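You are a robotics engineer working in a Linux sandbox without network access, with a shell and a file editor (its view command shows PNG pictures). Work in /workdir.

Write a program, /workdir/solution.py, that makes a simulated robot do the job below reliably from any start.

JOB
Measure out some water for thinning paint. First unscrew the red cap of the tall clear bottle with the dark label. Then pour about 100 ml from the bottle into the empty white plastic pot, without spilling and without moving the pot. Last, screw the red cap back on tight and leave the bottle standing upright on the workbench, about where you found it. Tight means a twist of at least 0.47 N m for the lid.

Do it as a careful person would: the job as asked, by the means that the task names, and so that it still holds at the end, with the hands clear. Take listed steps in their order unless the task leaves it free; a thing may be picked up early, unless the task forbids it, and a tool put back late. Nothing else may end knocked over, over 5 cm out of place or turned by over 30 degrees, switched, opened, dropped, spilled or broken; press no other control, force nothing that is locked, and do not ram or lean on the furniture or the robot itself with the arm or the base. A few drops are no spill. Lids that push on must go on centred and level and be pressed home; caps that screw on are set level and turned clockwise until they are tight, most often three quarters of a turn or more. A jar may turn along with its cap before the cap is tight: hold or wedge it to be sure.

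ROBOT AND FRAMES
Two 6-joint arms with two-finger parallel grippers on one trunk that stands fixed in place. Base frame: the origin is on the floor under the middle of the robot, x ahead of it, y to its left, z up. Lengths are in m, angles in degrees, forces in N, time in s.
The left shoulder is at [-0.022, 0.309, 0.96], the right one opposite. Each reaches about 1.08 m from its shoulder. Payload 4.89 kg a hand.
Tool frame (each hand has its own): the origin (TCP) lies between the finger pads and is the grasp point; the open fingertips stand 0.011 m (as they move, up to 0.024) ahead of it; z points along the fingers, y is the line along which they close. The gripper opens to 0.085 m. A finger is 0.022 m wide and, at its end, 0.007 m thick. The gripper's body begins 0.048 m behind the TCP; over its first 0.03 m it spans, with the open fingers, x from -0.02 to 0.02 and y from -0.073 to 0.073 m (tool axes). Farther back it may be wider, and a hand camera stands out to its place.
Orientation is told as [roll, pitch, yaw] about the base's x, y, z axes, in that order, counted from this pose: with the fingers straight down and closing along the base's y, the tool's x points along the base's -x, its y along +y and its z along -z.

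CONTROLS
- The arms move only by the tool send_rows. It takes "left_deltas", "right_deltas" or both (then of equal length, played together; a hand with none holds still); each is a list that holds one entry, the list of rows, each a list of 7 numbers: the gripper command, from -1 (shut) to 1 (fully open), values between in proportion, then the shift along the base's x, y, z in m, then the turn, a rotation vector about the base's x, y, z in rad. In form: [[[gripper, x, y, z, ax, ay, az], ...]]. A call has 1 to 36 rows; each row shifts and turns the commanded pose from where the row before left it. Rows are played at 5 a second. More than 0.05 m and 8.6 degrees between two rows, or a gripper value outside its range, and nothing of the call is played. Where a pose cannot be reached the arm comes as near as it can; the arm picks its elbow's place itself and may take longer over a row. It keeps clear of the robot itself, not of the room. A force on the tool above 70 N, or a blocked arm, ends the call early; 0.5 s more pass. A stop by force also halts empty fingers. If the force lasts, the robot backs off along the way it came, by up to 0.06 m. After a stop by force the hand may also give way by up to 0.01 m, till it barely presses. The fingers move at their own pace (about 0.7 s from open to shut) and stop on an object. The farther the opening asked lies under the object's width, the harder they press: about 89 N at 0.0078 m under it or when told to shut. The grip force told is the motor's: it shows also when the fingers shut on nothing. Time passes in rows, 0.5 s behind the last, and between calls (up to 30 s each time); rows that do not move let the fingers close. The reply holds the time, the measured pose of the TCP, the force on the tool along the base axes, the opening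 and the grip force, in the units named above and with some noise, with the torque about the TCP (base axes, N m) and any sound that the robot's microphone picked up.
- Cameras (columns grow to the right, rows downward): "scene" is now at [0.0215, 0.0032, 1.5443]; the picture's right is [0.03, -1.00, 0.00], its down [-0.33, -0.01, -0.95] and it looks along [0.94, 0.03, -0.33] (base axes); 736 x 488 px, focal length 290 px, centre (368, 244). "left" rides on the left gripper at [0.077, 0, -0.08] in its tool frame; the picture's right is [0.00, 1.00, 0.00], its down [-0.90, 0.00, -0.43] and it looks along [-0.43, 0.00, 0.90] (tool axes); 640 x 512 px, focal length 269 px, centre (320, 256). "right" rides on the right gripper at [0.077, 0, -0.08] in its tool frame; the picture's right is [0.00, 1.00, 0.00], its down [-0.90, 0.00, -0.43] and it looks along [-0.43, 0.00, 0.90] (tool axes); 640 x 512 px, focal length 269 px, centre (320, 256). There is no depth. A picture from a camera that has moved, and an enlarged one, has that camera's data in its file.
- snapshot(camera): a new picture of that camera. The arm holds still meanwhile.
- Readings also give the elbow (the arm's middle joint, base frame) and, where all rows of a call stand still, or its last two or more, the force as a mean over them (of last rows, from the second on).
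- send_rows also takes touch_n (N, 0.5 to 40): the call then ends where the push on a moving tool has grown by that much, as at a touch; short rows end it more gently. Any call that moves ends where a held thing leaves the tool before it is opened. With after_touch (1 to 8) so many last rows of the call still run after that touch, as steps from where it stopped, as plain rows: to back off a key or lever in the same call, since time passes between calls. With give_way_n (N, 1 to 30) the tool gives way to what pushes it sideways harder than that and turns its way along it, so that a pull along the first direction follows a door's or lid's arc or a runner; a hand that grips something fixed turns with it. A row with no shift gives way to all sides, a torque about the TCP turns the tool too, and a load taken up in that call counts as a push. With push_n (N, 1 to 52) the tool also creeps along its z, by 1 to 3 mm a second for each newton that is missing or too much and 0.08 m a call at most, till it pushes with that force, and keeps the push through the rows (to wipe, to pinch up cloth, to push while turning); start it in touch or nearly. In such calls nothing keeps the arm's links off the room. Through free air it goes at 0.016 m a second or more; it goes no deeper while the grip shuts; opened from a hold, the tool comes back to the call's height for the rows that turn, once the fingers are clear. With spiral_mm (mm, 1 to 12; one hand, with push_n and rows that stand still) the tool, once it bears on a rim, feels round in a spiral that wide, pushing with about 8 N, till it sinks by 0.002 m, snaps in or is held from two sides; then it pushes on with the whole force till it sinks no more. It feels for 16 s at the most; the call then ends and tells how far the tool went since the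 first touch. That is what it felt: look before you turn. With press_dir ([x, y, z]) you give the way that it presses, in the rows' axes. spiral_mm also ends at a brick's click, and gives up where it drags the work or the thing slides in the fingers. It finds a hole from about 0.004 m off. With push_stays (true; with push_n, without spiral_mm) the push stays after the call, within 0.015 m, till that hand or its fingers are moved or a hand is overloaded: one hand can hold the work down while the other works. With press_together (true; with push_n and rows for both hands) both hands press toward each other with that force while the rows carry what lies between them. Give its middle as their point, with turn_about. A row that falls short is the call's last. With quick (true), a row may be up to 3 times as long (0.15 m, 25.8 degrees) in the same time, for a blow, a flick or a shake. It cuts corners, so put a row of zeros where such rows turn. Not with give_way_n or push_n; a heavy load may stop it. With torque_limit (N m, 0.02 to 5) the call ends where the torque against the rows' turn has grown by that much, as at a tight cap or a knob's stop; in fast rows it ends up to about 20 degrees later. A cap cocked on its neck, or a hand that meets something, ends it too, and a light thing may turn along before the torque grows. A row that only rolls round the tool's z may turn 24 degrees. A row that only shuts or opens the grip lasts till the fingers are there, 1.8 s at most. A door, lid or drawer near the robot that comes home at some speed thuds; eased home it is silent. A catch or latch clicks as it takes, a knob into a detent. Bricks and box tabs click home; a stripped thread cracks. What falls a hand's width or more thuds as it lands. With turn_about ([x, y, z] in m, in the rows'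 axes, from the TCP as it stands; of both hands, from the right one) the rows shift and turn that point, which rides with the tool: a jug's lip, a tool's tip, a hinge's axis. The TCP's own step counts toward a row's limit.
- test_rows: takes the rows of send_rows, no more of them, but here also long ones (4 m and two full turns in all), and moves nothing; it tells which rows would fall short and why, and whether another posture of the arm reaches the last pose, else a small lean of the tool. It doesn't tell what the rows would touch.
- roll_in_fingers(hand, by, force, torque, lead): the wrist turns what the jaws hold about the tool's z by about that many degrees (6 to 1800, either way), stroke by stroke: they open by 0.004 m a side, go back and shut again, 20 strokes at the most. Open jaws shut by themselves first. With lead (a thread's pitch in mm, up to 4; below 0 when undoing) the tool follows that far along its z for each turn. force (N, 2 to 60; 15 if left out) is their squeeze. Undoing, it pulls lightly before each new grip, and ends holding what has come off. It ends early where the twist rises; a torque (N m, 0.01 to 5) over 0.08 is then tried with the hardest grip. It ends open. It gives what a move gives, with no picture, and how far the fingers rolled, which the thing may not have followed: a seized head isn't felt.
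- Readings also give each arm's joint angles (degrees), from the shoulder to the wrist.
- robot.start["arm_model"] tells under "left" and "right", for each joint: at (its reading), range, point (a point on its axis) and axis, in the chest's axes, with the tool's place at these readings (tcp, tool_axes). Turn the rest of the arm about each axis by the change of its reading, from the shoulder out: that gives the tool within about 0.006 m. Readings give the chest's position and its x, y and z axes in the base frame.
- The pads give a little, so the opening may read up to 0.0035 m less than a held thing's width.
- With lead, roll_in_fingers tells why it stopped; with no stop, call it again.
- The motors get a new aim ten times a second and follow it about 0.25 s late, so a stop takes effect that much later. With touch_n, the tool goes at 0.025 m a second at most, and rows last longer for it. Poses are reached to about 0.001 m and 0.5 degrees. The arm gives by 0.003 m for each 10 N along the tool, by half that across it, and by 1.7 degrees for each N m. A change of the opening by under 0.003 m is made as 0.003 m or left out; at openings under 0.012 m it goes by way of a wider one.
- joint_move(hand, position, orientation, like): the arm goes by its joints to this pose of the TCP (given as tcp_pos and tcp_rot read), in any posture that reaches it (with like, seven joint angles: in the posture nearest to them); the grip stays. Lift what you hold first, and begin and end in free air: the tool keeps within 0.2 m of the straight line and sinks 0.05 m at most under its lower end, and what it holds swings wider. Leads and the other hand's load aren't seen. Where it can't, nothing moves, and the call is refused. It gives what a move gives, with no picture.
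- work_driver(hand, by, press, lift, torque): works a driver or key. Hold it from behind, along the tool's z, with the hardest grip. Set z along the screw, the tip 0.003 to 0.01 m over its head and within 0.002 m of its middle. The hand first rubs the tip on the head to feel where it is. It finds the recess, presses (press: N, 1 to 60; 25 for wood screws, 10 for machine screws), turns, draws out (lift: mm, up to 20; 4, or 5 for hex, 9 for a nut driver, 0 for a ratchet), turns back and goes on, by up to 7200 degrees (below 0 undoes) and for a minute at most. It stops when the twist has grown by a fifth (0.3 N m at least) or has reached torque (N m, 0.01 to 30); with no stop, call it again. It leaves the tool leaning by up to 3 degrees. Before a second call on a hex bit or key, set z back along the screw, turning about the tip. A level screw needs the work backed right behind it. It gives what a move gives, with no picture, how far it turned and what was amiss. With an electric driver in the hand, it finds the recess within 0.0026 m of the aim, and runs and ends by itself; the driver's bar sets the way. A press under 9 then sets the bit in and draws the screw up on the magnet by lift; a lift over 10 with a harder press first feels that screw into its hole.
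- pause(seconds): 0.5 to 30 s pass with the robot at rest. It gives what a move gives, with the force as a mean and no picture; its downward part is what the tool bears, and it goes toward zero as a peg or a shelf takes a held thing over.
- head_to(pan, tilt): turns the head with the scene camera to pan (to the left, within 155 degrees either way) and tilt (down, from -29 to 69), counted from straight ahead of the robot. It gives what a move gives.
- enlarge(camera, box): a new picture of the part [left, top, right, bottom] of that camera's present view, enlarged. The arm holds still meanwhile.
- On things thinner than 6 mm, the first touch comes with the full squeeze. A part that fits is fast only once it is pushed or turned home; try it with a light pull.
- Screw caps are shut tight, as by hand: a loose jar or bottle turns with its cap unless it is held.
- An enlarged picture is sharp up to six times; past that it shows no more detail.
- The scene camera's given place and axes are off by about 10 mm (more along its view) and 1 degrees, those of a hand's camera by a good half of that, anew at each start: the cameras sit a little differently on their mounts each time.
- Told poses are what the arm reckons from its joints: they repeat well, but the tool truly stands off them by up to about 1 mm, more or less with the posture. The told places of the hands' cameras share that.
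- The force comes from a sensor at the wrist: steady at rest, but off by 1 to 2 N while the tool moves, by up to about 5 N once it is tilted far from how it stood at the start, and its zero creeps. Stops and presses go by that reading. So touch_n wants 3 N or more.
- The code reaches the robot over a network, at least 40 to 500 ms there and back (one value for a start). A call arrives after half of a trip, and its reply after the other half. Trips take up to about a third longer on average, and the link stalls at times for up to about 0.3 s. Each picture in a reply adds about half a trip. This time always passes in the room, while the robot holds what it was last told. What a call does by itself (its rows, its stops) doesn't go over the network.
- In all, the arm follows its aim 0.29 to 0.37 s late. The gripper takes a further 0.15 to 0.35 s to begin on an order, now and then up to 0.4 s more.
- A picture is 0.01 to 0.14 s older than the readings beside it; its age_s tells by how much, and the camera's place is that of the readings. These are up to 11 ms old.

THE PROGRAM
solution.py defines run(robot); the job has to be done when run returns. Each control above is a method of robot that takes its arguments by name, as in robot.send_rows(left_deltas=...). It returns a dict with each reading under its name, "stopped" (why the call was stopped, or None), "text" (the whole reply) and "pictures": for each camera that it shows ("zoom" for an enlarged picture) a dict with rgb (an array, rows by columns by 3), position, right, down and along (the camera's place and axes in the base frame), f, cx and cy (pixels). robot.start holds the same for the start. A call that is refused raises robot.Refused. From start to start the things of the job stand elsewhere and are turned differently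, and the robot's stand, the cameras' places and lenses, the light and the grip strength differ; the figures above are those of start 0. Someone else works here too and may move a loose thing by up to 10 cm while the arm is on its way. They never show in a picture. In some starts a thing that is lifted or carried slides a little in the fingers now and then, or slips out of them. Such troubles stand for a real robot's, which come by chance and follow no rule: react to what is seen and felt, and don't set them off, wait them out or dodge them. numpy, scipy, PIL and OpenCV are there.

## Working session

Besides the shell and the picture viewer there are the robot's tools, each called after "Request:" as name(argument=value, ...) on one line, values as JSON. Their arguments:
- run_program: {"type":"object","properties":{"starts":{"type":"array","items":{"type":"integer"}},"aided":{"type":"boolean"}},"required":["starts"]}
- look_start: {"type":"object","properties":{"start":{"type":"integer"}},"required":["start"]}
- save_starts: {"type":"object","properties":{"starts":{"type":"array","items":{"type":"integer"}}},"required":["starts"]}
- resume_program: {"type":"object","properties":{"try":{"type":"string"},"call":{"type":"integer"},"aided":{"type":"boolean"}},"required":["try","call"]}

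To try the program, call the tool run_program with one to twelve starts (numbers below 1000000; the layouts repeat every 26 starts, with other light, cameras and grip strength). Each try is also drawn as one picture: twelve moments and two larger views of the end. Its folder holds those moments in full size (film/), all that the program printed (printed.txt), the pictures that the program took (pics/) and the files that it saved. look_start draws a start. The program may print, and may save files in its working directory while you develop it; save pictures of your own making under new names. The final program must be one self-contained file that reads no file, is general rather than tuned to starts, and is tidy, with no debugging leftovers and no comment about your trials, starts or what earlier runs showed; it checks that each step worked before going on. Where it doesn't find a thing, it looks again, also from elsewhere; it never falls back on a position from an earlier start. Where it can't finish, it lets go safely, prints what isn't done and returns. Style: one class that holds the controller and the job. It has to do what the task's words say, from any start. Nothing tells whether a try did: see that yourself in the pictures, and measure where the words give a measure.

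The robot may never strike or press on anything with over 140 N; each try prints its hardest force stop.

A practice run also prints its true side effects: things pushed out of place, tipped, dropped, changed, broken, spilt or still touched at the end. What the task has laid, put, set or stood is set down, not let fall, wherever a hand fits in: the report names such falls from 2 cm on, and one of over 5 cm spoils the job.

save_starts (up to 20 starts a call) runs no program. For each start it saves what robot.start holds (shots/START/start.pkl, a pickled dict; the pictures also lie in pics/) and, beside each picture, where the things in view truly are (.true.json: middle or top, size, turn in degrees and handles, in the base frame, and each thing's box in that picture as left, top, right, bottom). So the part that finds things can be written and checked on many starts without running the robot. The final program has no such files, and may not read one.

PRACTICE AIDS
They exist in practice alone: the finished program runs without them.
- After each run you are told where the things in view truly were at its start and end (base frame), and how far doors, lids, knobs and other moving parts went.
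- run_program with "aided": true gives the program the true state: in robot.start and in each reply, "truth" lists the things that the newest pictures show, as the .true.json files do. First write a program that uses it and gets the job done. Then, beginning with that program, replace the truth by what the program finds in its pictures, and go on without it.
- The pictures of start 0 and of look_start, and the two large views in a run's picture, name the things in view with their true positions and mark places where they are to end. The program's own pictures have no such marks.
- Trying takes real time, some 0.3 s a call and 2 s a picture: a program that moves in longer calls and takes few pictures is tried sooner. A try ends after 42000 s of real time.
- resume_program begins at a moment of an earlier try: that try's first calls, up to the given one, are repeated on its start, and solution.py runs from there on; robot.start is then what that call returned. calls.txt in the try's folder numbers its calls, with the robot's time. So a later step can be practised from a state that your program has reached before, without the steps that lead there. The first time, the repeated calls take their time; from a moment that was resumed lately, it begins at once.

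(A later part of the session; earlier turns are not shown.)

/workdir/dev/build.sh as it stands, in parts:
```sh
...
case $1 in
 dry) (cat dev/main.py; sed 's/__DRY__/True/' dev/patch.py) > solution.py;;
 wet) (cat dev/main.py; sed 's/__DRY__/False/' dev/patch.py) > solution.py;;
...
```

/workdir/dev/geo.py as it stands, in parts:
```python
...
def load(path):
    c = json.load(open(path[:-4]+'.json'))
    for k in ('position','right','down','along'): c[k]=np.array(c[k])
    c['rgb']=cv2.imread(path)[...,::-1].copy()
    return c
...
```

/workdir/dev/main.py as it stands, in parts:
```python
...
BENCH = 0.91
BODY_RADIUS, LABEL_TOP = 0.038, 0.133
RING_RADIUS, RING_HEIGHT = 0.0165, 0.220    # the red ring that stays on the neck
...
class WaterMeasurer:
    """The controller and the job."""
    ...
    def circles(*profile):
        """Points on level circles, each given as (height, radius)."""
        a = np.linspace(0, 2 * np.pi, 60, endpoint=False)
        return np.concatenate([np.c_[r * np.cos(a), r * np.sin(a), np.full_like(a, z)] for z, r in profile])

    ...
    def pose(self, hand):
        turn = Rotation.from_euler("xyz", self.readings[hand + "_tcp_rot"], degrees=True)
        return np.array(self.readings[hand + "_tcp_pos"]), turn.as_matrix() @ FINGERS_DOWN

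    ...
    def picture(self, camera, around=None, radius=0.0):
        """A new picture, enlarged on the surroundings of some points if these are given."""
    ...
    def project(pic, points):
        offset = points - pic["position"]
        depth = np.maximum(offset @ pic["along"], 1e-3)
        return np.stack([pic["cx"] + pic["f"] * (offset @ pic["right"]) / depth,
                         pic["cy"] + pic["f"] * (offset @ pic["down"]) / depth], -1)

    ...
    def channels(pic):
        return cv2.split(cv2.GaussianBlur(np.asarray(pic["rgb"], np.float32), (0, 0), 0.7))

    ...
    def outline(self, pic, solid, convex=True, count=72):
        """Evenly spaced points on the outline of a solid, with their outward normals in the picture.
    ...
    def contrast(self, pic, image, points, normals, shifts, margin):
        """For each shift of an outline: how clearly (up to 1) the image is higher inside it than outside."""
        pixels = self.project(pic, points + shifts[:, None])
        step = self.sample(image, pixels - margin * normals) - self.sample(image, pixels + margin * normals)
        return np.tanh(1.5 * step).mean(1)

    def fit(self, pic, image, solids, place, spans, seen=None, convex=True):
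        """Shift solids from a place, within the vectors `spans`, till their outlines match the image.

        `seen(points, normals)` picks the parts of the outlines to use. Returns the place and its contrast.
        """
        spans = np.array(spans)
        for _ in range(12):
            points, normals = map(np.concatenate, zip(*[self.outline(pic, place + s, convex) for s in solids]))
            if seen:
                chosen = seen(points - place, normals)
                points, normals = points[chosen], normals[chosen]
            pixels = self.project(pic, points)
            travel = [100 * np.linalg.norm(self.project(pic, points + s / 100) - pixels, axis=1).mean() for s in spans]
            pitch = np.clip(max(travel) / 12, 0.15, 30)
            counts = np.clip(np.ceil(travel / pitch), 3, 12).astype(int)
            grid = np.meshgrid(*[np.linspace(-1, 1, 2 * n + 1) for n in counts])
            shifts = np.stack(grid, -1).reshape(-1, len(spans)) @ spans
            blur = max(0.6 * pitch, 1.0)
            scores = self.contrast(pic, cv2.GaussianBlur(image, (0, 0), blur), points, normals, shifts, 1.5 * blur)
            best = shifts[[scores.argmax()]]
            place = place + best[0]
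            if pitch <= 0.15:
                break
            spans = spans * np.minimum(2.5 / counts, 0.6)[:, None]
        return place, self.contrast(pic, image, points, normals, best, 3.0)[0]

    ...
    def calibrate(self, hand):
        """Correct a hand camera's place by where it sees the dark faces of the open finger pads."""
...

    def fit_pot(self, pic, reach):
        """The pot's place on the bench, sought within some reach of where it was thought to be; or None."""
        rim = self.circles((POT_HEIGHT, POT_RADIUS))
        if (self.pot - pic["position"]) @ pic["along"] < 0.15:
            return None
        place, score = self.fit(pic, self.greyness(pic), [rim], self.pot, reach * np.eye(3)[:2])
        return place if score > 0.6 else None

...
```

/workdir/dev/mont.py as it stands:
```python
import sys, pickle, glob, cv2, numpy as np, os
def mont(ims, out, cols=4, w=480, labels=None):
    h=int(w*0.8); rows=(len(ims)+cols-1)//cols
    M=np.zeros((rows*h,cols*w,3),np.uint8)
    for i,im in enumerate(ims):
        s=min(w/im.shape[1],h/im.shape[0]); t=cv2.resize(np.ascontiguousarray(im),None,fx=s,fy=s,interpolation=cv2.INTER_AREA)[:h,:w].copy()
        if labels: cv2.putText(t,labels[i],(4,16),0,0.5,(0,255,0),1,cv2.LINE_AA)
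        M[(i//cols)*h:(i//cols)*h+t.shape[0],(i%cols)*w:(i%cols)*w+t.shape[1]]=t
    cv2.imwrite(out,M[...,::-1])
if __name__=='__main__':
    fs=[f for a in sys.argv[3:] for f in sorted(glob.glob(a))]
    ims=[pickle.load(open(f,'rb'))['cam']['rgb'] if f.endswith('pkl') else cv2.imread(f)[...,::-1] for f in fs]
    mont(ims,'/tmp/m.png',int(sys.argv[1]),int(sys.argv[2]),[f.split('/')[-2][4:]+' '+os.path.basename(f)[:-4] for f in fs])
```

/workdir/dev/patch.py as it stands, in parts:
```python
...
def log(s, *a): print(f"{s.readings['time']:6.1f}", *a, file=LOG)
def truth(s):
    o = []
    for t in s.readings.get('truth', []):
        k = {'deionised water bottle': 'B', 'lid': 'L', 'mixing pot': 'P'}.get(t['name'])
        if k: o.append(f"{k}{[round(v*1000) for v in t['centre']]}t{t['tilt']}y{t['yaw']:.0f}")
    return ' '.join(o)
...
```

```bash
cd /workdir; for s in 0 8 3; do echo == $s; grep -E "ring_in_hand \(|straighten|seat_cap|tighten|look_both|lift \(|since the first|rolled" runs/008_start$s/log.txt | sed 's/ P\[[^]]*\]t[0-9]*y[-0-9]*//' | cut -c1-135; done; ls runs/008_start{0,5,8,3}/pics/*_left.png | tr '\n' ' '
```

```text
== 0
  27.0 lift (-5) -> None B[938, -407, 1071]t0y-141 L[939, -408, 1185]t0y-141
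  74.4 lift (-25) -> None B[886, -145, 1069]t0y-128 L[886, -146, 1183]t0y-128
  85.3 look_both_ways (f,180) -> [ 570.   -99.7 1181.5] B[570, -100, 1069]t0y-153 L[570, -100, 1183]t0y-153
  88.6 straighten ([ 570.   -99.7 1181.5]) -> False 
 127.9     roll_in_fingers ['fingers rolled: -351.0', 'strokes: 4', 'stopped: it has come off its thread and is still held'] R [ 570.  
 136.0 look_both_ways (f,-180) -> [ 570.1  -99.8 1173.2] B[570, -100, 1069]t0y-155 L[570, -99, 1237]t0y21
 143.8 ring_in_hand () -> [93.1 -0.   4.2] 
 210.5 lift (-25) -> None B[891, -147, 1069]t0y-129 L[519, -320, 1239]t0y20
 219.0 ring_in_hand () -> [83.  -0.   7.8] 
 281.2 lift (-25) -> None B[898, -153, 1071]t0y-130 L[519, -320, 1239]t0y20
 284.8 ring_in_hand () -> [94.4 -0.  11.1] 
 292.5 look_both_ways (f,180) -> [ 575.  -106.4 1174.9] B[574, -106, 1071]t0y-155 L[577, -108, 1242]t0y-161
 294.7 straighten ([ 575.  -106.4 1174.9]) -> True 
 297.5 seat_cap () -> False B[575, -106, 1072]t3y-155 L[577, -108, 1241]t0y19
 297.5 ring_in_hand () -> [94.4 -0.  10.8] 
 303.8 look_both_ways (f,180) -> [ 571.5 -102.2 1174.9] B[575, -106, 1072]t3y-155 L[574, -105, 1242]t0y-162
 303.8 straighten ([ 571.5 -102.2 1174.9]) -> False 
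 324.6     send_rows ['the right tool went since the first touch: [-0.0004, 0.0009, -0.0143]', 'stopped in row 5 (right hand): it sank 
 324.6 seat_cap () -> True B[574, -106, 1069]t2y-155 L[572, -102, 1186]t2y-161
 343.2     roll_in_fingers ['fingers rolled: 251.0', 'strokes: 3', 'stopped: the twist at the wrist rose to the torque asked for'] R [ 
 343.2 tighten () -> True B[574, -105, 1069]t2y-156 L[571, -102, 1182]t2y-73
 393.5 lift (10) -> None B[889, -145, 1071]t1y-130 L[890, -143, 1185]t1y-47
== 8
  23.9 lift (-5) -> None B[789, -365, 1072]t0y-48 L[790, -365, 1186]t0y-48
  68.0 lift (-20) -> None B[789, 6, 1068]t0y-24 L[790, 6, 1182]t0y-24
  77.6 look_both_ways (f,180) -> [ 569.5  -99.7 1180.7] B[568, -100, 1069]t0y-54 L[569, -99, 1183]t0y-54
  80.7 straighten ([ 569.5  -99.7 1180.7]) -> False 
 121.2     roll_in_fingers ['fingers rolled: -351.0', 'strokes: 4', 'stopped: it has come off its thread and is still held'] R [ 569.6 
 128.6 look_both_ways (f,-180) -> [ 569.6 -100.1 1172.4] B[569, -100, 1070]t0y-54 L[569, -100, 1237]t0y122
 137.1 ring_in_hand () -> [93.5  0.   1.4] 
 189.7 lift (-20) -> None B[790, 7, 1069]t0y-24 L[519, -319, 1238]t0y122
 197.7 ring_in_hand () -> [94.   0.   8.9] 
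 248.5 lift (-20) -> None B[795, 4, 1070]t0y-24 L[519, -319, 1238]t0y122
 251.5 ring_in_hand () -> [94.7  0.  11. ] 
 258.6 look_both_ways (f,180) -> [ 575.5 -107.7 1173.2] B[575, -107, 1070]t0y-54 L[577, -109, 1234]t0y-58
 260.3 straighten ([ 575.5 -107.7 1173.2]) -> True 
 263.1 seat_cap () -> False B[575, -107, 1070]t3y-54 L[577, -109, 1235]t0y122
 263.1 ring_in_hand () -> [94.7  0.  10.9] 
 268.8 look_both_ways (f,180) -> [ 571.7 -103.3 1173.2] B[575, -107, 1070]t3y-54 L[574, -104, 1235]t0y-58
 268.8 straighten ([ 571.7 -103.3 1173.2]) -> False 
 292.5     send_rows ['the right tool went since the first touch: [-0.0012, -0.0015, 0.0001]'] R [ 571.3 -104.7 1213.4] L [ 570.1 -100.
 297.3 seat_cap () -> False B[575, -107, 1069]t4y-54 L[571, -105, 1243]t0y122
 297.3 ring_in_hand () -> [94.5  0.   9.7] 
 303.0 look_both_ways (f,180) -> [ 570.9 -102.2 1171.6] B[575, -107, 1069]t4y-54 L[573, -103, 1233]t0y-59
 303.0 straighten ([ 570.9 -102.2 1171.6]) -> False 
 321.6     send_rows ['the right tool went since the first touch: [-0.0008, 0.0015, -0.0141]', 'stopped in row 5 (right hand): it sank 
 321.6 seat_cap () -> True B[575, -107, 1066]t4y-55 L[570, -100, 1183]t4y-59
 341.1     roll_in_fingers ['fingers rolled: 247.0', 'strokes: 3', 'stopped: the twist at the wrist rose to the torque asked for'] R [ 
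 341.1 tighten () -> True B[573, -104, 1065]t2y-66 L[569, -100, 1179]t2y25
 380.7 lift (20) -> None B[792, 6, 1071]t0y-36 L[792, 6, 1185]t0y55
== 3
  31.6 lift (-15) -> None B[863, -538, 1072]t0y3 L[863, -539, 1186]t0y3
  86.5 lift (-30) -> None B[853, -203, 1069]t0y22 L[853, -204, 1183]t0y22
  98.6 look_both_ways (f,180) -> [ 574.  -104.4 1180.2] B[574, -104, 1069]t0y1 L[574, -104, 1183]t0y1
 104.0 straighten ([ 574.  -104.4 1180.2]) -> True 
 109.3 look_both_ways (f,180) -> [ 571.8 -101.3 1179.5] B[574, -104, 1069]t2y1 L[571, -101, 1183]t2y1
 113.1 straighten ([ 571.8 -101.3 1179.5]) -> False 
 154.1     roll_in_fingers ['fingers rolled: -351.0', 'strokes: 4', 'stopped: it has come off its thread and is still held'] R [ 573.7 
 163.9 look_both_ways (f,-180) -> [ 573.8 -103.9 1172.2] B[573, -103, 1070]t0y1 L[574, -103, 1238]t0y176
 171.7 ring_in_hand () -> [95.  0.  0.] 
 239.3 lift (-30) -> None B[854, -204, 1070]t0y15 L[524, -323, 1242]t0y175
 243.0 ring_in_hand () -> [89.3 -0.  11.7] 
 252.2 look_both_ways (f,180) -> [ 575.9 -108.5 1168.1] B[576, -108, 1066]t0y-5 L[575, -108, 1236]t0y-6
 255.2 straighten ([ 575.9 -108.5 1168.1]) -> True 
 258.3 seat_cap () -> False B[576, -109, 1067]t4y-5 L[578, -109, 1236]t0y174
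 258.3 ring_in_hand () -> [89.1 -0.  11.4] 
 265.9 look_both_ways (f,180) -> [ 572.2 -103.  1169.3] B[576, -109, 1067]t4y-5 L[572, -103, 1241]t0y-6
 265.9 straighten ([ 572.2 -103.  1169.3]) -> False 
 283.4     send_rows ['the right tool went since the first touch: [0.0007, 0.0005, -0.014]', 'stopped in row 5 (right hand): it sank an
 283.4 seat_cap () -> True B[576, -108, 1064]t3y-5 L[572, -102, 1181]t4y-7
 302.3     roll_in_fingers ['fingers rolled: 249.0', 'strokes: 3', 'stopped: the twist at the wrist rose to the torque asked for'] R [ 
 302.3 tighten () -> True B[575, -108, 1063]t3y-6 L[573, -102, 1177]t3y82
 359.6 lift (5) -> None B[854, -205, 1071]t0y14 L[854, -205, 1185]t0y103
runs/008_start0/pics/000_left.png runs/008_start0/pics/035_left.png runs/008_start0/pics/085_left.png runs/008_start0/pics/135_left.png runs/008_start0/pics/177_left.png runs/008_start0/pics/186_left.png runs/008_start3/pics/000_left.png runs/008_start3/pics/036_left.png runs/008_start3/pics/094_left.png runs/008_start3/pics/132_left.png runs/008_start3/pics/142_left.png runs/008_start5/pics/000_left.png runs/008_start5/pics/008_left.png runs/008_start5/pics/057_left.png runs/008_start5/pics/095_left.png runs/008_start5/pics/105_left.png runs/008_start8/pics/000_left.png runs/008_start8/pics/035_left.png runs/008_start8/pics/084_left.png runs/008_start8/pics/125_left.png runs/008_start8/pics/160_left.png runs/008_start8/pics/170_left.png runs/008_start8/pics/187_left.png 
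```

```bash
cd /workdir; python3 dev/mont.py 3 1500 runs/008_start5/pics/057_left.png runs/008_start5/pics/095_left.png runs/008_start0/pics/135_left.png runs/008_start3/pics/094_left.png runs/008_start8/pics/084_left.png runs/008_start8/pics/160_left.png
```

```text
(no output)
```

View /tmp/m.png

```text
read_image /tmp/m.png failed: ret.returncode=1, ret.stderr=b'convert: the picture is 4500x2400 pixels; each side may be at most 4096\n'
```

```bash
cd /workdir; python3 dev/mont.py 3 480 runs/008_start5/pics/057_left.png runs/008_start5/pics/095_left.png runs/008_start0/pics/135_left.png runs/008_start3/pics/094_left.png runs/008_start8/pics/084_left.png runs/008_start8/pics/160_left.png
```

```text
(no output)
```

View /tmp/m.png

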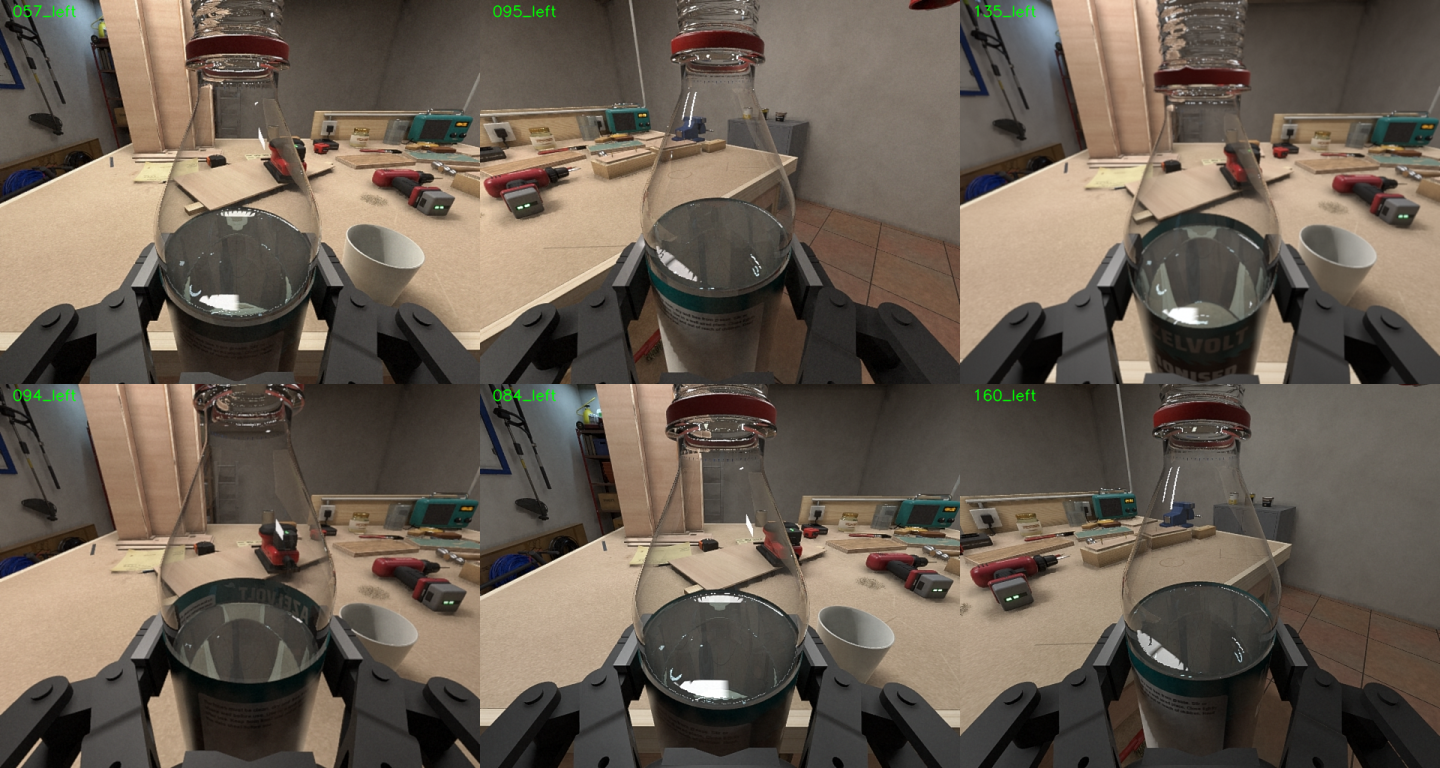

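```bash
cd /workdir; ls runs/007_start5/*.pkl runs/006_start0/*.pkl | xargs -n1 basename | tr '\n' ' '; python3 - <<'EOF'
import pickle,glob
for f in sorted(glob.glob('/workdir/runs/007_start5/*.pkl'))[:3]:
    d=pickle.load(open(f,'rb')); print(f,[ (k,type(v).__name__) for k,v in d.items()])
EOF
cat dev/pt.py | head -40
```

```text
d01_survey.pkl d02_surveyZ.pkl d03_far.pkl d04_farZ.pkl d05_near.pkl d06_nearZ.pkl d07_held.pkl d08_far.pkl d09_farZ.pkl d10_near.pkl d11_nearZ.pkl d12_held.pkl d13_air.pkl d14_capfar.pkl d15_capfarZ.pkl d16_air.pkl d17_capnear.pkl d18_capoff.pkl d19_caplift.pkl d20_cappark.pkl d21_open.pkl d22_pot.pkl d23_potZ.pkl d24_pot.pkl d25_potZ.pkl d26_tilted.pkl d27_back.pkl d28_neck.pkl d29_neckZ.pkl d30_capon.pkl d31_caponZ.pkl d32_screwed.pkl d33_end.pkl d01_survey.pkl d02_surveyZ.pkl d03_far.pkl d04_farZ.pkl d05_near.pkl d06_nearZ.pkl d07_held.pkl d08_air.pkl d09_capfar.pkl d10_capfarZ.pkl d11_air.pkl d12_capnear.pkl d13_capoff.pkl d14_capoffZ.pkl d15_off.pkl d16_offZ.pkl d17_caplift.pkl d18_cappark.pkl d19_open.pkl d20_pot.pkl d21_potZ.pkl d22_pot.pkl d23_potZ.pkl d24_tilted.pkl d25_back.pkl d26_backZ.pkl d27_neck.pkl d28_neckZ.pkl d29_capon.pkl d30_caponZ.pkl d31_screwed.pkl d32_end.pkl /workdir/runs/007_start5/d01_survey.pkl [('cam', 'dict'), ('truth', 'dict'), ('seen', 'list'), ('r', 'dict')]
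/workdir/runs/007_start5/d02_surveyZ.pkl [('cam', 'dict'), ('truth', 'dict'), ('seen', 'list'), ('r', 'dict')]
/workdir/runs/007_start5/d03_far.pkl [('cam', 'dict'), ('truth', 'dict'), ('seen', 'list'), ('r', 'dict')]
import pickle,glob,numpy as np,cv2,sys,time,os
from scipy.spatial import ConvexHull
sys.path.insert(0,'/workdir/dev')
from kin import *
from mont import mont
exec(open('/workdir/dev/vis.py').read())
np.set_printoptions(precision=1,suppress=True,linewidth=200)
DIRS=sorted(glob.glob('/workdir/runs/00[67]_*'))
def L(f):
    d=pickle.load(open(f,'rb'))
    for k in('position','right','down','along'): d['cam'][k]=np.array(d['cam'][k])
    return d
def files(d,tag): return sorted(glob.glob(f'{d}/d??_{tag}.pkl'))
def pose(d,h): return np.array(d['r'][h+'_tcp_pos']),from_rpy(d['r'][h+'_tcp_rot'])
def handof(d): return min(('left','right'),key=lambda h:np.linalg.norm(pose(d,h)[0]-d['cam']['position']))
def draw(pic,solids,place,seen=None,im=None,convex=True):
    im=np.ascontiguousarray(pic['rgb']).copy() if im is None else im
    for s in solids:
        p,n=outline(pic,s+place,convex)
        if seen: p=p[seen(p-place,n)]
        for u in project(pic,p): cv2.circle(im,tuple(np.round((u-0.5)*16).astype(int)),16,(0,255,0),-1,cv2.LINE_AA,4)
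    return im
```

```bash
cd /workdir; cat > dev/off.py <<'EOF'
import pickle,glob,numpy as np,cv2,sys,os
sys.path.insert(0,'/workdir/dev')
from main import *
from mont import mont
np.set_printoptions(precision=1,suppress=True,linewidth=200)
DIRS=sorted(glob.glob('/workdir/runs/00[67]_*'))
def L(f):
    d=pickle.load(open(f,'rb'))
    for k in('position','right','down','along'): d['cam'][k]=np.array(d['cam'][k])
    return d
def files(d,tag): return sorted(glob.glob(f'{d}/d??_{tag}.pkl'))
class Fake:
    start=pickle.load(open('/workdir/shots/5/start.pkl','rb'))
    def snapshot(s,camera): return {'pictures':{camera:s.cam}}
def handof(w,d):
    w.readings=d['r']; return min(('left','right'),key=lambda h:np.linalg.norm(w.pose(h)[0]-d['cam']['position']))
def see(w,d):
    h=handof(w,d); w.robot.cam=d['cam']; return h,(w.picture(h) if h in w.calibrated else w.calibrate(h))
def draw(w,pic,solids,place,convex=True,im=None):
    im=np.ascontiguousarray(pic['rgb']).copy() if im is None else im
    for s in solids:
        p,n=w.outline(pic,s+place,convex)
        for u in w.project(pic,p): cv2.circle(im,tuple(np.round((u-0.5)*16).astype(int)),16,(0,255,0),-1,cv2.LINE_AA,4)
    return im
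EOF
cat > /tmp/b1.py <<'EOF'
exec(open('/workdir/dev/off.py').read())
ims=[]
for D in DIRS[:12]:
    w=WaterMeasurer(Fake())
    for f in files(D,'far'): see(w,L(f))
    for tag in('near','back'):
        d=L(files(D,tag)[-1]); h,pic=see(w,d)
        r,g,b=w.channels(pic)
        t=np.clip((np.log(g+6)-np.log(r+6))/0.6,0,1)
        x0=200; y0=150 if tag=='near' else 230
        ims+= [pic['rgb'][y0:y0+230,x0:x0+240].copy(), np.repeat((t*255).astype(np.uint8)[y0:y0+230,x0:x0+240,None],3,2)]
print(d['truth'].keys(), d['truth'].get('deionised water bottle'))
rows=[np.hstack(ims[i:i+8]) for i in range(0,len(ims),8)]
cv2.imwrite('/tmp/m.png',cv2.resize(np.vstack(rows)[...,::-1],None,fx=0.85,fy=0.85,interpolation=cv2.INTER_AREA))
EOF
python3 /tmp/b1.py
```

```text
dict_keys(['deionised water bottle', 'mixing pot', 'lid', 'battery pack', 'long pine batten', 'abrasives drawer', 'screw-studded plywood strip', 'pine block', 'driver trigger', 'cordless driver', 'driver chuck', 'tools drawer', 'fixings drawer']) {'name': 'deionised water bottle', 'centre': [0.571, -0.103, 1.06], 'size': [0.076, 0.076, 0.243], 'yaw': -108.0, 'tilt': 0, 'foot_top_z': [0.939, 1.182]}
```

View /tmp/m.png

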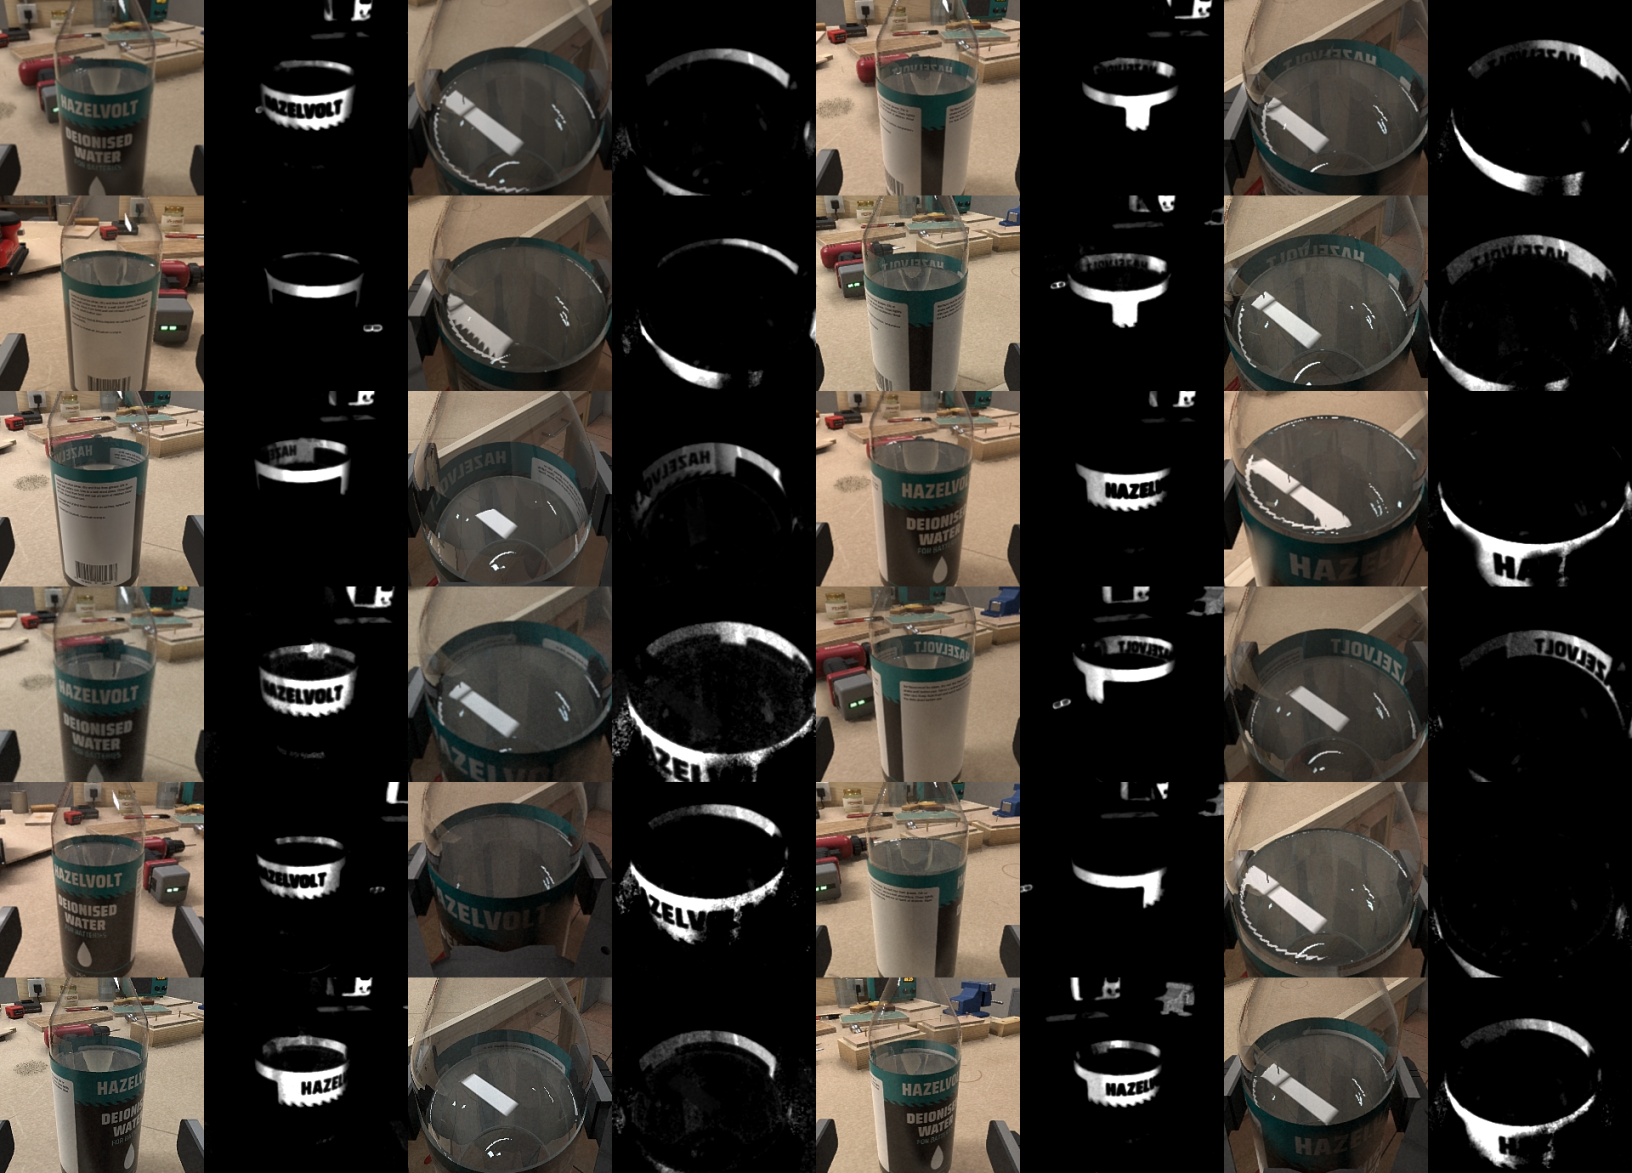

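```bash
cd /workdir; python3 - <<'EOF'
s=open('dev/main.py').read()
s=s.replace('''        `seen(points, normals)` picks the parts of the outlines to use. Returns the place and its contrast.
''','''        `seen(points, normals)` gives 1 for the parts of the outlines to use, 0 for the others, and -1 where
        the image is higher outside. Returns the place and its contrast.
''')
s=s.replace('''                chosen = seen(points - place, normals)
                points, normals = points[chosen], normals[chosen]
''','''                sign = seen(points - place, normals)
                points, normals = points[sign != 0], (normals * sign[:, None])[sign != 0]
''')
s=s.replace('''    def fit_pot(self, pic, reach):''','''    def fit_label(self, pic, guess, spans):
        """The middle of the label's upper edge as seen from above; or None. Teal lies under it all round."""
        r, g, _ = self.channels(pic)
        teal = np.clip(np.log((g + 6) / (r + 6)) / 0.25, -1, 1)
        place, score = self.fit(pic, teal, [self.circles((0, BODY_RADIUS))], guess, spans,
                                seen=lambda _, normals: -np.sign(normals[:, 1]) * (np.abs(normals[:, 1]) > 0.3))
        self.sc=score
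        return place if score > 0.0 else None

    def fit_pot(self, pic, reach):''')
open('dev/main.py','w').write(s)
EOF
cat > /tmp/b2.py <<'EOF'
exec(open('/workdir/dev/off.py').read())
rng=np.random.default_rng(0)
for D in DIRS:
    w=WaterMeasurer(Fake())
    for f in files(D,'far'): see(w,L(f))
    o=[]
    for tag in('near','held','open','pot','back'):
        d=L(files(D,tag)[-1]); h,pic=see(w,d)
        if h!='left': continue
        t=d['truth']['deionised water bottle']; tr=np.array(t['centre'])+[0,0,0.133-0.1215]
        tcp,axes=w.pose(h)
        if tag=='near': g=tr+rng.uniform(-1,1,3)*[0.01,0.01,0]; sp=np.diag([.02,.02,.004])
        else: g=tcp+axes@[0.008-0.015,0,0]; sp=axes.T*[[0.025],[0.003],[0.018]]
        p=w.fit_label(pic,g,sp)
        o.append(f"{tag[0]}{axes.T@(p-tr)*1000}t{t['tilt']} {w.sc:.2f}")
    print(D[-3:],' '.join(o))
EOF
python3 /tmp/b2.py
```

```text
rt0 n[3.5 0.7 7.3]t0 0.90 h[ 4.  -0.9  2.6]t0 0.84 o[ 5.5 -1.   2.2]t0 0.78 b[ 7.8  0.6 -0.7]t2 0.46
rt1 n[7.2 1.4 4.5]t0 0.88 h[ 6.3 -0.1  2.5]t0 0.73 o[6.6 0.3 1.7]t0 0.71 b[6.7 0.2 2.7]t1 0.72
t10 n[6.8 1.5 5.4]t0 0.89 h[6.2 1.1 2.8]t0 0.76 o[6.1 1.1 3.3]t0 0.82 b[8.6 2.  0.2]t1 0.56
t11 n[5.7 0.6 2.8]t0 0.87 h[4.  0.2 1.2]t1 0.55 o[5.5 0.5 1.2]t0 0.62 b[5.3 1.1 1.2]t0 0.60
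t12 n[ 6.4 -1.4  4.9]t0 0.90 h[ 6. -1.  2.]t0 0.84 o[ 6.6 -0.8  1.4]t0 0.80 b[ 7.9 -0.8  2. ]t4 0.42
t13 n[7.1 0.3 4.5]t0 0.73 h[5.6 0.5 1.9]t0 0.67 o[6.1 0.5 2.3]t0 0.73 b[7.  0.2 2.3]t1 0.69
t15 n[ 5.2 -0.4  5.9]t0 0.86 h[5.5 0.3 2.9]t0 0.70 o[5.8 0.4 3.3]t0 0.84 b[5.7 0.4 3. ]t0 0.85
rt3 n[5.8 0.1 3. ]t0 0.87 h[ 4.9 -0.3  1. ]t0 0.77 o[ 5.4 -0.9  0.7]t0 0.78 b[ 5.7 -0.8  1.3]t3 0.46
rt4 n[ 6.1 -0.9  6.5]t0 0.89 h[5.7 0.5 2.7]t0 0.80 o[6.1 0.4 2.3]t0 0.84 b[6.2 1.7 2.7]t0 0.84
rt5 n[7.3 0.1 2.5]t0 0.62 h[ 6.4 -0.1  0.9]t0 0.62 o[ 8.   0.5 -0.3]t0 0.47 b[ 14.6  -0.3 -10.5]t1 0.29
rt6 n[7.1 0.6 2.8]t0 0.84 h[5.8 1.4 2. ]t0 0.84 o[6.6 1.5 0.5]t0 0.76 b[ 0.3  1.4 14.1]t3 0.45
rt7 n[4.4 0.  6.2]t0 0.86 h[ 4.  -0.7  3.2]t0 0.70 o[ 4.8 -0.9  2.9]t0 0.80 b[ 4.9 -0.3  3.3]t0 0.81
rt8 n[ 7.  -0.1  3.4]t0 0.77 h[ 6.1 -0.2  2.6]t0 0.79 o[ 6.7 -0.3  3. ]t0 0.81 b[ 6.2 -0.4  2.6]t0 0.80
rt9 n[6.1 0.7 3.1]t0 0.81 h[5.3 0.1 0.6]t0 0.65 o[6.2 0.1 0.2]t1 0.80 b[5.6 0.1 1.2]t0 0.81
```

```bash
cd /workdir; sed -i 's/^BODY_RADIUS, LABEL_TOP = 0.038, 0.133/BODY_RADIUS, LABEL_TOP = 0.037, 0.139/' dev/main.py; sed -i 's/0.133-0.1215/0.139-0.1215/; s/0.008-0.015/0.014-0.015/' /tmp/b2.py; sed -i 's/^        o.append/        if tag=="back" and w.sc<0.65: ims.append(draw(w,pic,[w.circles((0,BODY_RADIUS))],p)[150:,140:500])\n        o.append/; s/^rng=/ims=[]; rng=/' /tmp/b2.py; echo "ims=(ims+[ims[0]*0]*8)[:8]; cv2.imwrite('/tmp/m.png',np.vstack([np.hstack(ims[:4]),np.hstack(ims[4:])])[...,::-1])" >> /tmp/b2.py; python3 /tmp/b2.py
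```

```text
rt0 n[-0.6  0.5  2.7]t0 0.89 h[-0.3 -0.9  0.6]t0 0.84 o[ 1.2 -1.   0.2]t0 0.78 b[ 3.6  0.5 -2.6]t2 0.46
rt1 n[ 3.2  1.2 -0.8]t0 0.87 h[ 2.  -0.2  0.6]t0 0.73 o[ 2.4  0.2 -0.4]t0 0.71 b[2.5 0.1 0.7]t1 0.72
t10 n[2.4 1.3 0.9]t0 0.89 h[1.9 0.9 0.6]t0 0.76 o[1.8 1.  1.2]t0 0.82 b[ 4.2  1.8 -1.8]t1 0.56
t11 n[ 1.5  0.7 -1.7]t0 0.87 h[-0.2  0.3 -0.7]t1 0.55 o[ 1.1  0.5 -0.7]t0 0.62 b[ 0.9  1.1 -0.7]t0 0.59
t12 n[ 1.9 -1.3  0.3]t0 0.90 h[ 1.5 -1.  -0.2]t0 0.84 o[ 2.1 -0.7 -0.8]t0 0.80 b[ 3.8 -0.7 -0. ]t4 0.42
t13 n[ 3.7  0.4 -2.8]t0 0.73 h[ 1.1  0.5 -0.2]t0 0.67 o[1.6 0.4 0.2]t0 0.73 b[2.4 0.1 0.2]t1 0.69
t15 n[ 0.8 -0.4  1.6]t0 0.86 h[1.1 0.2 1. ]t0 0.70 o[1.4 0.3 1.2]t0 0.84 b[1.4 0.3 0.9]t0 0.85
rt3 n[ 1.3 -0.1 -1.4]t0 0.88 h[ 0.4 -0.4 -0.9]t0 0.77 o[ 0.9 -1.1 -1.1]t0 0.79 b[ 1.8 -0.6 -1.1]t3 0.44
rt4 n[ 1.9 -0.7  1.7]t0 0.89 h[1.4 0.5 0.2]t0 0.81 o[ 1.8  0.5 -0.2]t0 0.84 b[2.  1.8 0.1]t0 0.84
rt5 n[ 5.3  0.3 -6.8]t0 0.64 h[ 2.1 -0.1 -1.2]t0 0.62 o[ 3.8  0.5 -2.3]t0 0.47 b[ 4.2  1.9 -3. ]t1 0.35
rt6 n[ 3.7  0.7 -3.7]t0 0.83 h[ 1.6  1.5 -0.2]t0 0.83 o[ 2.3  1.6 -1.6]t0 0.76 b[-3.5  1.5 11.6]t3 0.44
rt7 n[0.4 0.2 1.4]t0 0.86 h[-0.1 -0.7  0.8]t0 0.70 o[ 0.9 -0.9  0.5]t0 0.80 b[ 0.8 -0.3  0.9]t0 0.81
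rt8 n[ 2.6 -0.1 -1.1]t0 0.77 h[ 1.7 -0.2  0.5]t0 0.78 o[ 2.4 -0.3  0.9]t0 0.81 b[ 1.9 -0.4  0.5]t0 0.80
rt9 n[ 1.8  0.5 -1.3]t0 0.81 h[ 1.1 -0.  -1.4]t0 0.66 o[ 2.  -0.1 -1.9]t1 0.80 b[ 1.4 -0.2 -0.9]t0 0.81
```

View /tmp/m.png

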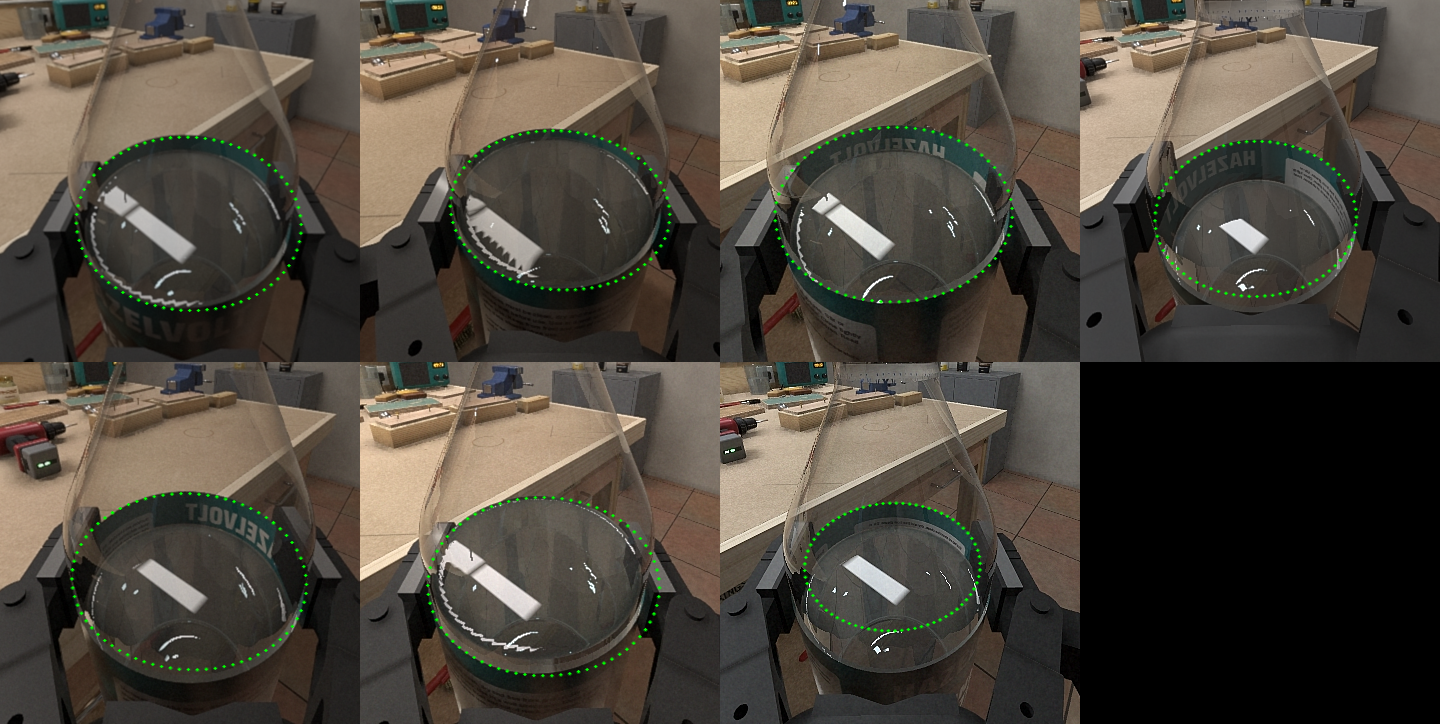

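```bash
cd /workdir; python3 - <<'EOF'
s=open('dev/main.py').read()
s=s.replace("LABEL_TOP = 0.037, 0.139","LABEL_TOP = 0.037, 0.140")
s=s.replace('''        r, g, _ = self.channels(pic)
        teal = np.clip(np.log((g + 6) / (r + 6)) / 0.25, -1, 1)
''','''        r, g, _ = (np.log(c + 3) for c in self.channels(pic))
        teal = np.clip(KA * (g - r), -1, 1) - KB * r
''')
open('dev/main.py','w').write(s)
EOF
cat > /tmp/b3.py <<'EOF'
exec(open('/workdir/dev/off.py').read())
import main
data=[]
for D in DIRS:
    w=WaterMeasurer(Fake())
    for f in files(D,'far'): see(w,L(f))
    for tag in('near','held','open','pot','back','tilted'):
        if tag=='tilted': continue
        d=L(files(D,tag)[-1]); h,pic=see(w,d)
        t=d['truth']['deionised water bottle']; tr=np.array(t['centre'])+[0,0,0.140-0.1215]
        data.append((D[-3:],tag,pic,tr,w.pose(h)))
for main.KA,main.KB in((4,0),(4,0.5),(3,1),(2,1.5),(0,2)):
    rng=np.random.default_rng(0); E=[];S=[];N=[]
    for n,tag,pic,tr,(tcp,axes) in data:
        if tag=='near': g=tr+rng.uniform(-1,1,3)*[0.01,0.01,0]; sp=np.diag([.02,.02,.0005])
        else: g=tcp+axes@[0.0,0,0]; sp=axes.T*[[0.025],[0.003],[0.018]]
        p=w.fit_label(pic,g,sp); E.append(axes.T@(p-tr)*1000); S.append(w.sc); N.append(tag=='near')
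    E=np.array(E);S=np.array(S);N=np.array(N)
    print(main.KA,main.KB,'near',E[N].mean(0),E[N].std(0),np.abs(E[N]).max(0),S[N].min().round(2),'held',E[~N].mean(0),E[~N].std(0),np.abs(E[~N]).max(0),np.sort(S[~N])[:3]*100)
EOF
python3 /tmp/b3.py
```

```text
Traceback (most recent call last):
  File "/tmp/b3.py", line 17, in <module>
    p=w.fit_label(pic,g,sp); E.append(axes.T@(p-tr)*1000); S.append(w.sc); N.append(tag=='near')
                                              ~^~~
TypeError: unsupported operand type(s) for -: 'NoneType' and 'float'
```

```bash
cd /workdir; sed -i 's/return place if score > 0.0 else None/return place if score > -9 else None/' dev/main.py; sed -i "s/^        p=w.fit_label(pic,g,sp);/        p=w.fit_label(pic,g,sp);\n        if w.sc<0.3: print(n,tag,w.sc)\n        pass;/" /tmp/b3.py; python3 /tmp/b3.py
```

```text
rt0 pot 0.004258082
rt1 pot 0.11418747
t10 pot 0.14647152
t11 pot 0.08773288
t12 pot -0.0005483132
t13 pot 0.0032839
t15 pot 0.08573155
rt3 pot 0.001658384
rt4 pot 0.19122216
rt5 pot 0.14543594
rt5 back 0.29034698
rt6 pot 0.0
rt7 pot 0.0912993
rt8 pot 5.5180677e-05
rt9 pot 0.1420412
4 0 near [0.4 0.2 1. ] [0.6 0.8 1.5] [1.  1.7 3.8] 0.6 held [-55.2 159.7 -29.7] [102.  278.9  52. ] [329.  740.5 146.6] [-0.1  0.   0. ]
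rt0 pot 0.0015071735
rt1 pot 0.1150031
t10 pot 0.0912744
t11 pot 0.02149029
t12 pot 0.0049279756
t13 pot -0.001713468
t15 pot 0.071604505
rt3 pot 0.0020053273
rt4 pot 0.10753318
rt5 pot -0.011095513
rt6 pot 0.0021157428
rt7 pot 0.032132093
rt8 pot 0.00033216187
rt9 pot 0.16267431
4 0.5 near [0.4 0.2 1.2] [0.6 0.8 1.5] [1.  1.8 4. ] 0.73 held [-52.5 159.6 -30.9] [ 97.  278.8  53.4] [321.  740.2 151.1] [-1.1 -0.2  0. ]
rt0 pot 0.00069563655
rt1 pot 0.12874818
t10 pot 0.03356436
t11 pot 0.01272393
t12 pot 0.00070849893
t13 pot 0.0023493494
t15 pot 0.041291267
rt3 pot 0.0013087563
rt4 pot 0.16801299
rt5 pot 0.039200444
rt6 pot -0.00032604145
rt7 pot 0.050753344
rt8 pot 0.0011313533
rt9 pot 0.15885173
3 1 near [0.3 0.1 1.3] [0.6 0.8 1.5] [1.  1.7 4.3] 0.77 held [-53.9 159.4 -31.1] [100.4 278.7  53.4] [343.9 739.9 141.3] [-0.   0.1  0.1]
rt0 pot 0.000653298
rt1 pot 0.13545649
t10 pot 0.02169073
t11 pot -0.009541801
t12 pot 0.010254206
t13 pot -0.0058696205
t15 pot 0.049527295
rt3 pot 0.0042811236
rt4 pot 0.18713741
rt5 pot 0.08451441
rt6 pot 0.0012175133
rt7 pot 0.04029742
rt8 pot 0.00063127326
rt9 pot 0.076163
2 1.5 near [0.3 0.1 1.6] [0.6 0.8 1.4] [1.  1.7 4. ] 0.8 held [-52.2 159.2 -31.5] [ 97.3 278.4  54.1] [324.6 735.3 152.4] [-1.  -0.6  0.1]
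rt0 pot 0.018329069
rt1 pot 0.16846736
t10 pot 0.05525605
t11 pot 0.016056025
t12 pot -0.0006359703
t13 pot 0.0037225112
t15 pot 0.118859515
rt3 pot -5.9604645e-08
rt4 pot 0.22383064
rt5 pot 0.15218604
rt6 pot 0.017121108
rt7 pot 0.28197435
rt8 pot 0.0051900847
rt9 pot 0.13806531
0 2 near [0.3 0.2 1.4] [0.6 0.8 1.5] [1.  1.8 4.3] 0.69 held [-50.3 158.7 -31.2] [ 94.7 277.6  53.5] [306.5 734.5 144. ] [-0.1 -0.   0.4]
```

```bash
cd /workdir; sed -i "s/d=L(files(D,tag)\[-1\])/d=L(files(D,tag)[0 if tag=='pot' else -1])/" /tmp/b3.py; python3 /tmp/b3.py | tail -12
```

```text
rt5 pot 0.29772347
rt5 back 0.29034698
4 0 near [0.4 0.2 1. ] [0.6 0.8 1.5] [1.  1.7 3.8] 0.6 held [ 0.3 -0.   0.6] [3.  0.9 5.2] [10.8  2.5 21.6] [29.  29.8 42.4]
4 0.5 near [0.4 0.2 1.2] [0.6 0.8 1.5] [1.  1.8 4. ] 0.73 held [ 0.8 -0.1 -0.3] [1.1 0.8 1.4] [3.3 1.7 6.8] [46.4 49.8 49.8]
3 1 near [0.3 0.1 1.3] [0.6 0.8 1.5] [1.  1.7 4.3] 0.77 held [ 1.  -0.1 -0.6] [1.3 0.9 1.4] [5.5 2.7 5.2] [51.5 56.9 57.6]
2 1.5 near [0.3 0.1 1.6] [0.6 0.8 1.4] [1.  1.7 4. ] 0.8 held [ 1.  -0.2 -0.5] [1.4 0.8 1.4] [5.6 2.8 5.2] [57.8 66.  66.7]
0 2 near [0.3 0.2 1.4] [0.6 0.8 1.5] [1.  1.8 4.3] 0.69 held [ 1.1 -0.2 -0.6] [1.4 0.9 1.5] [6.2 2.9 5.3] [63.2 64.4 67.9]
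```

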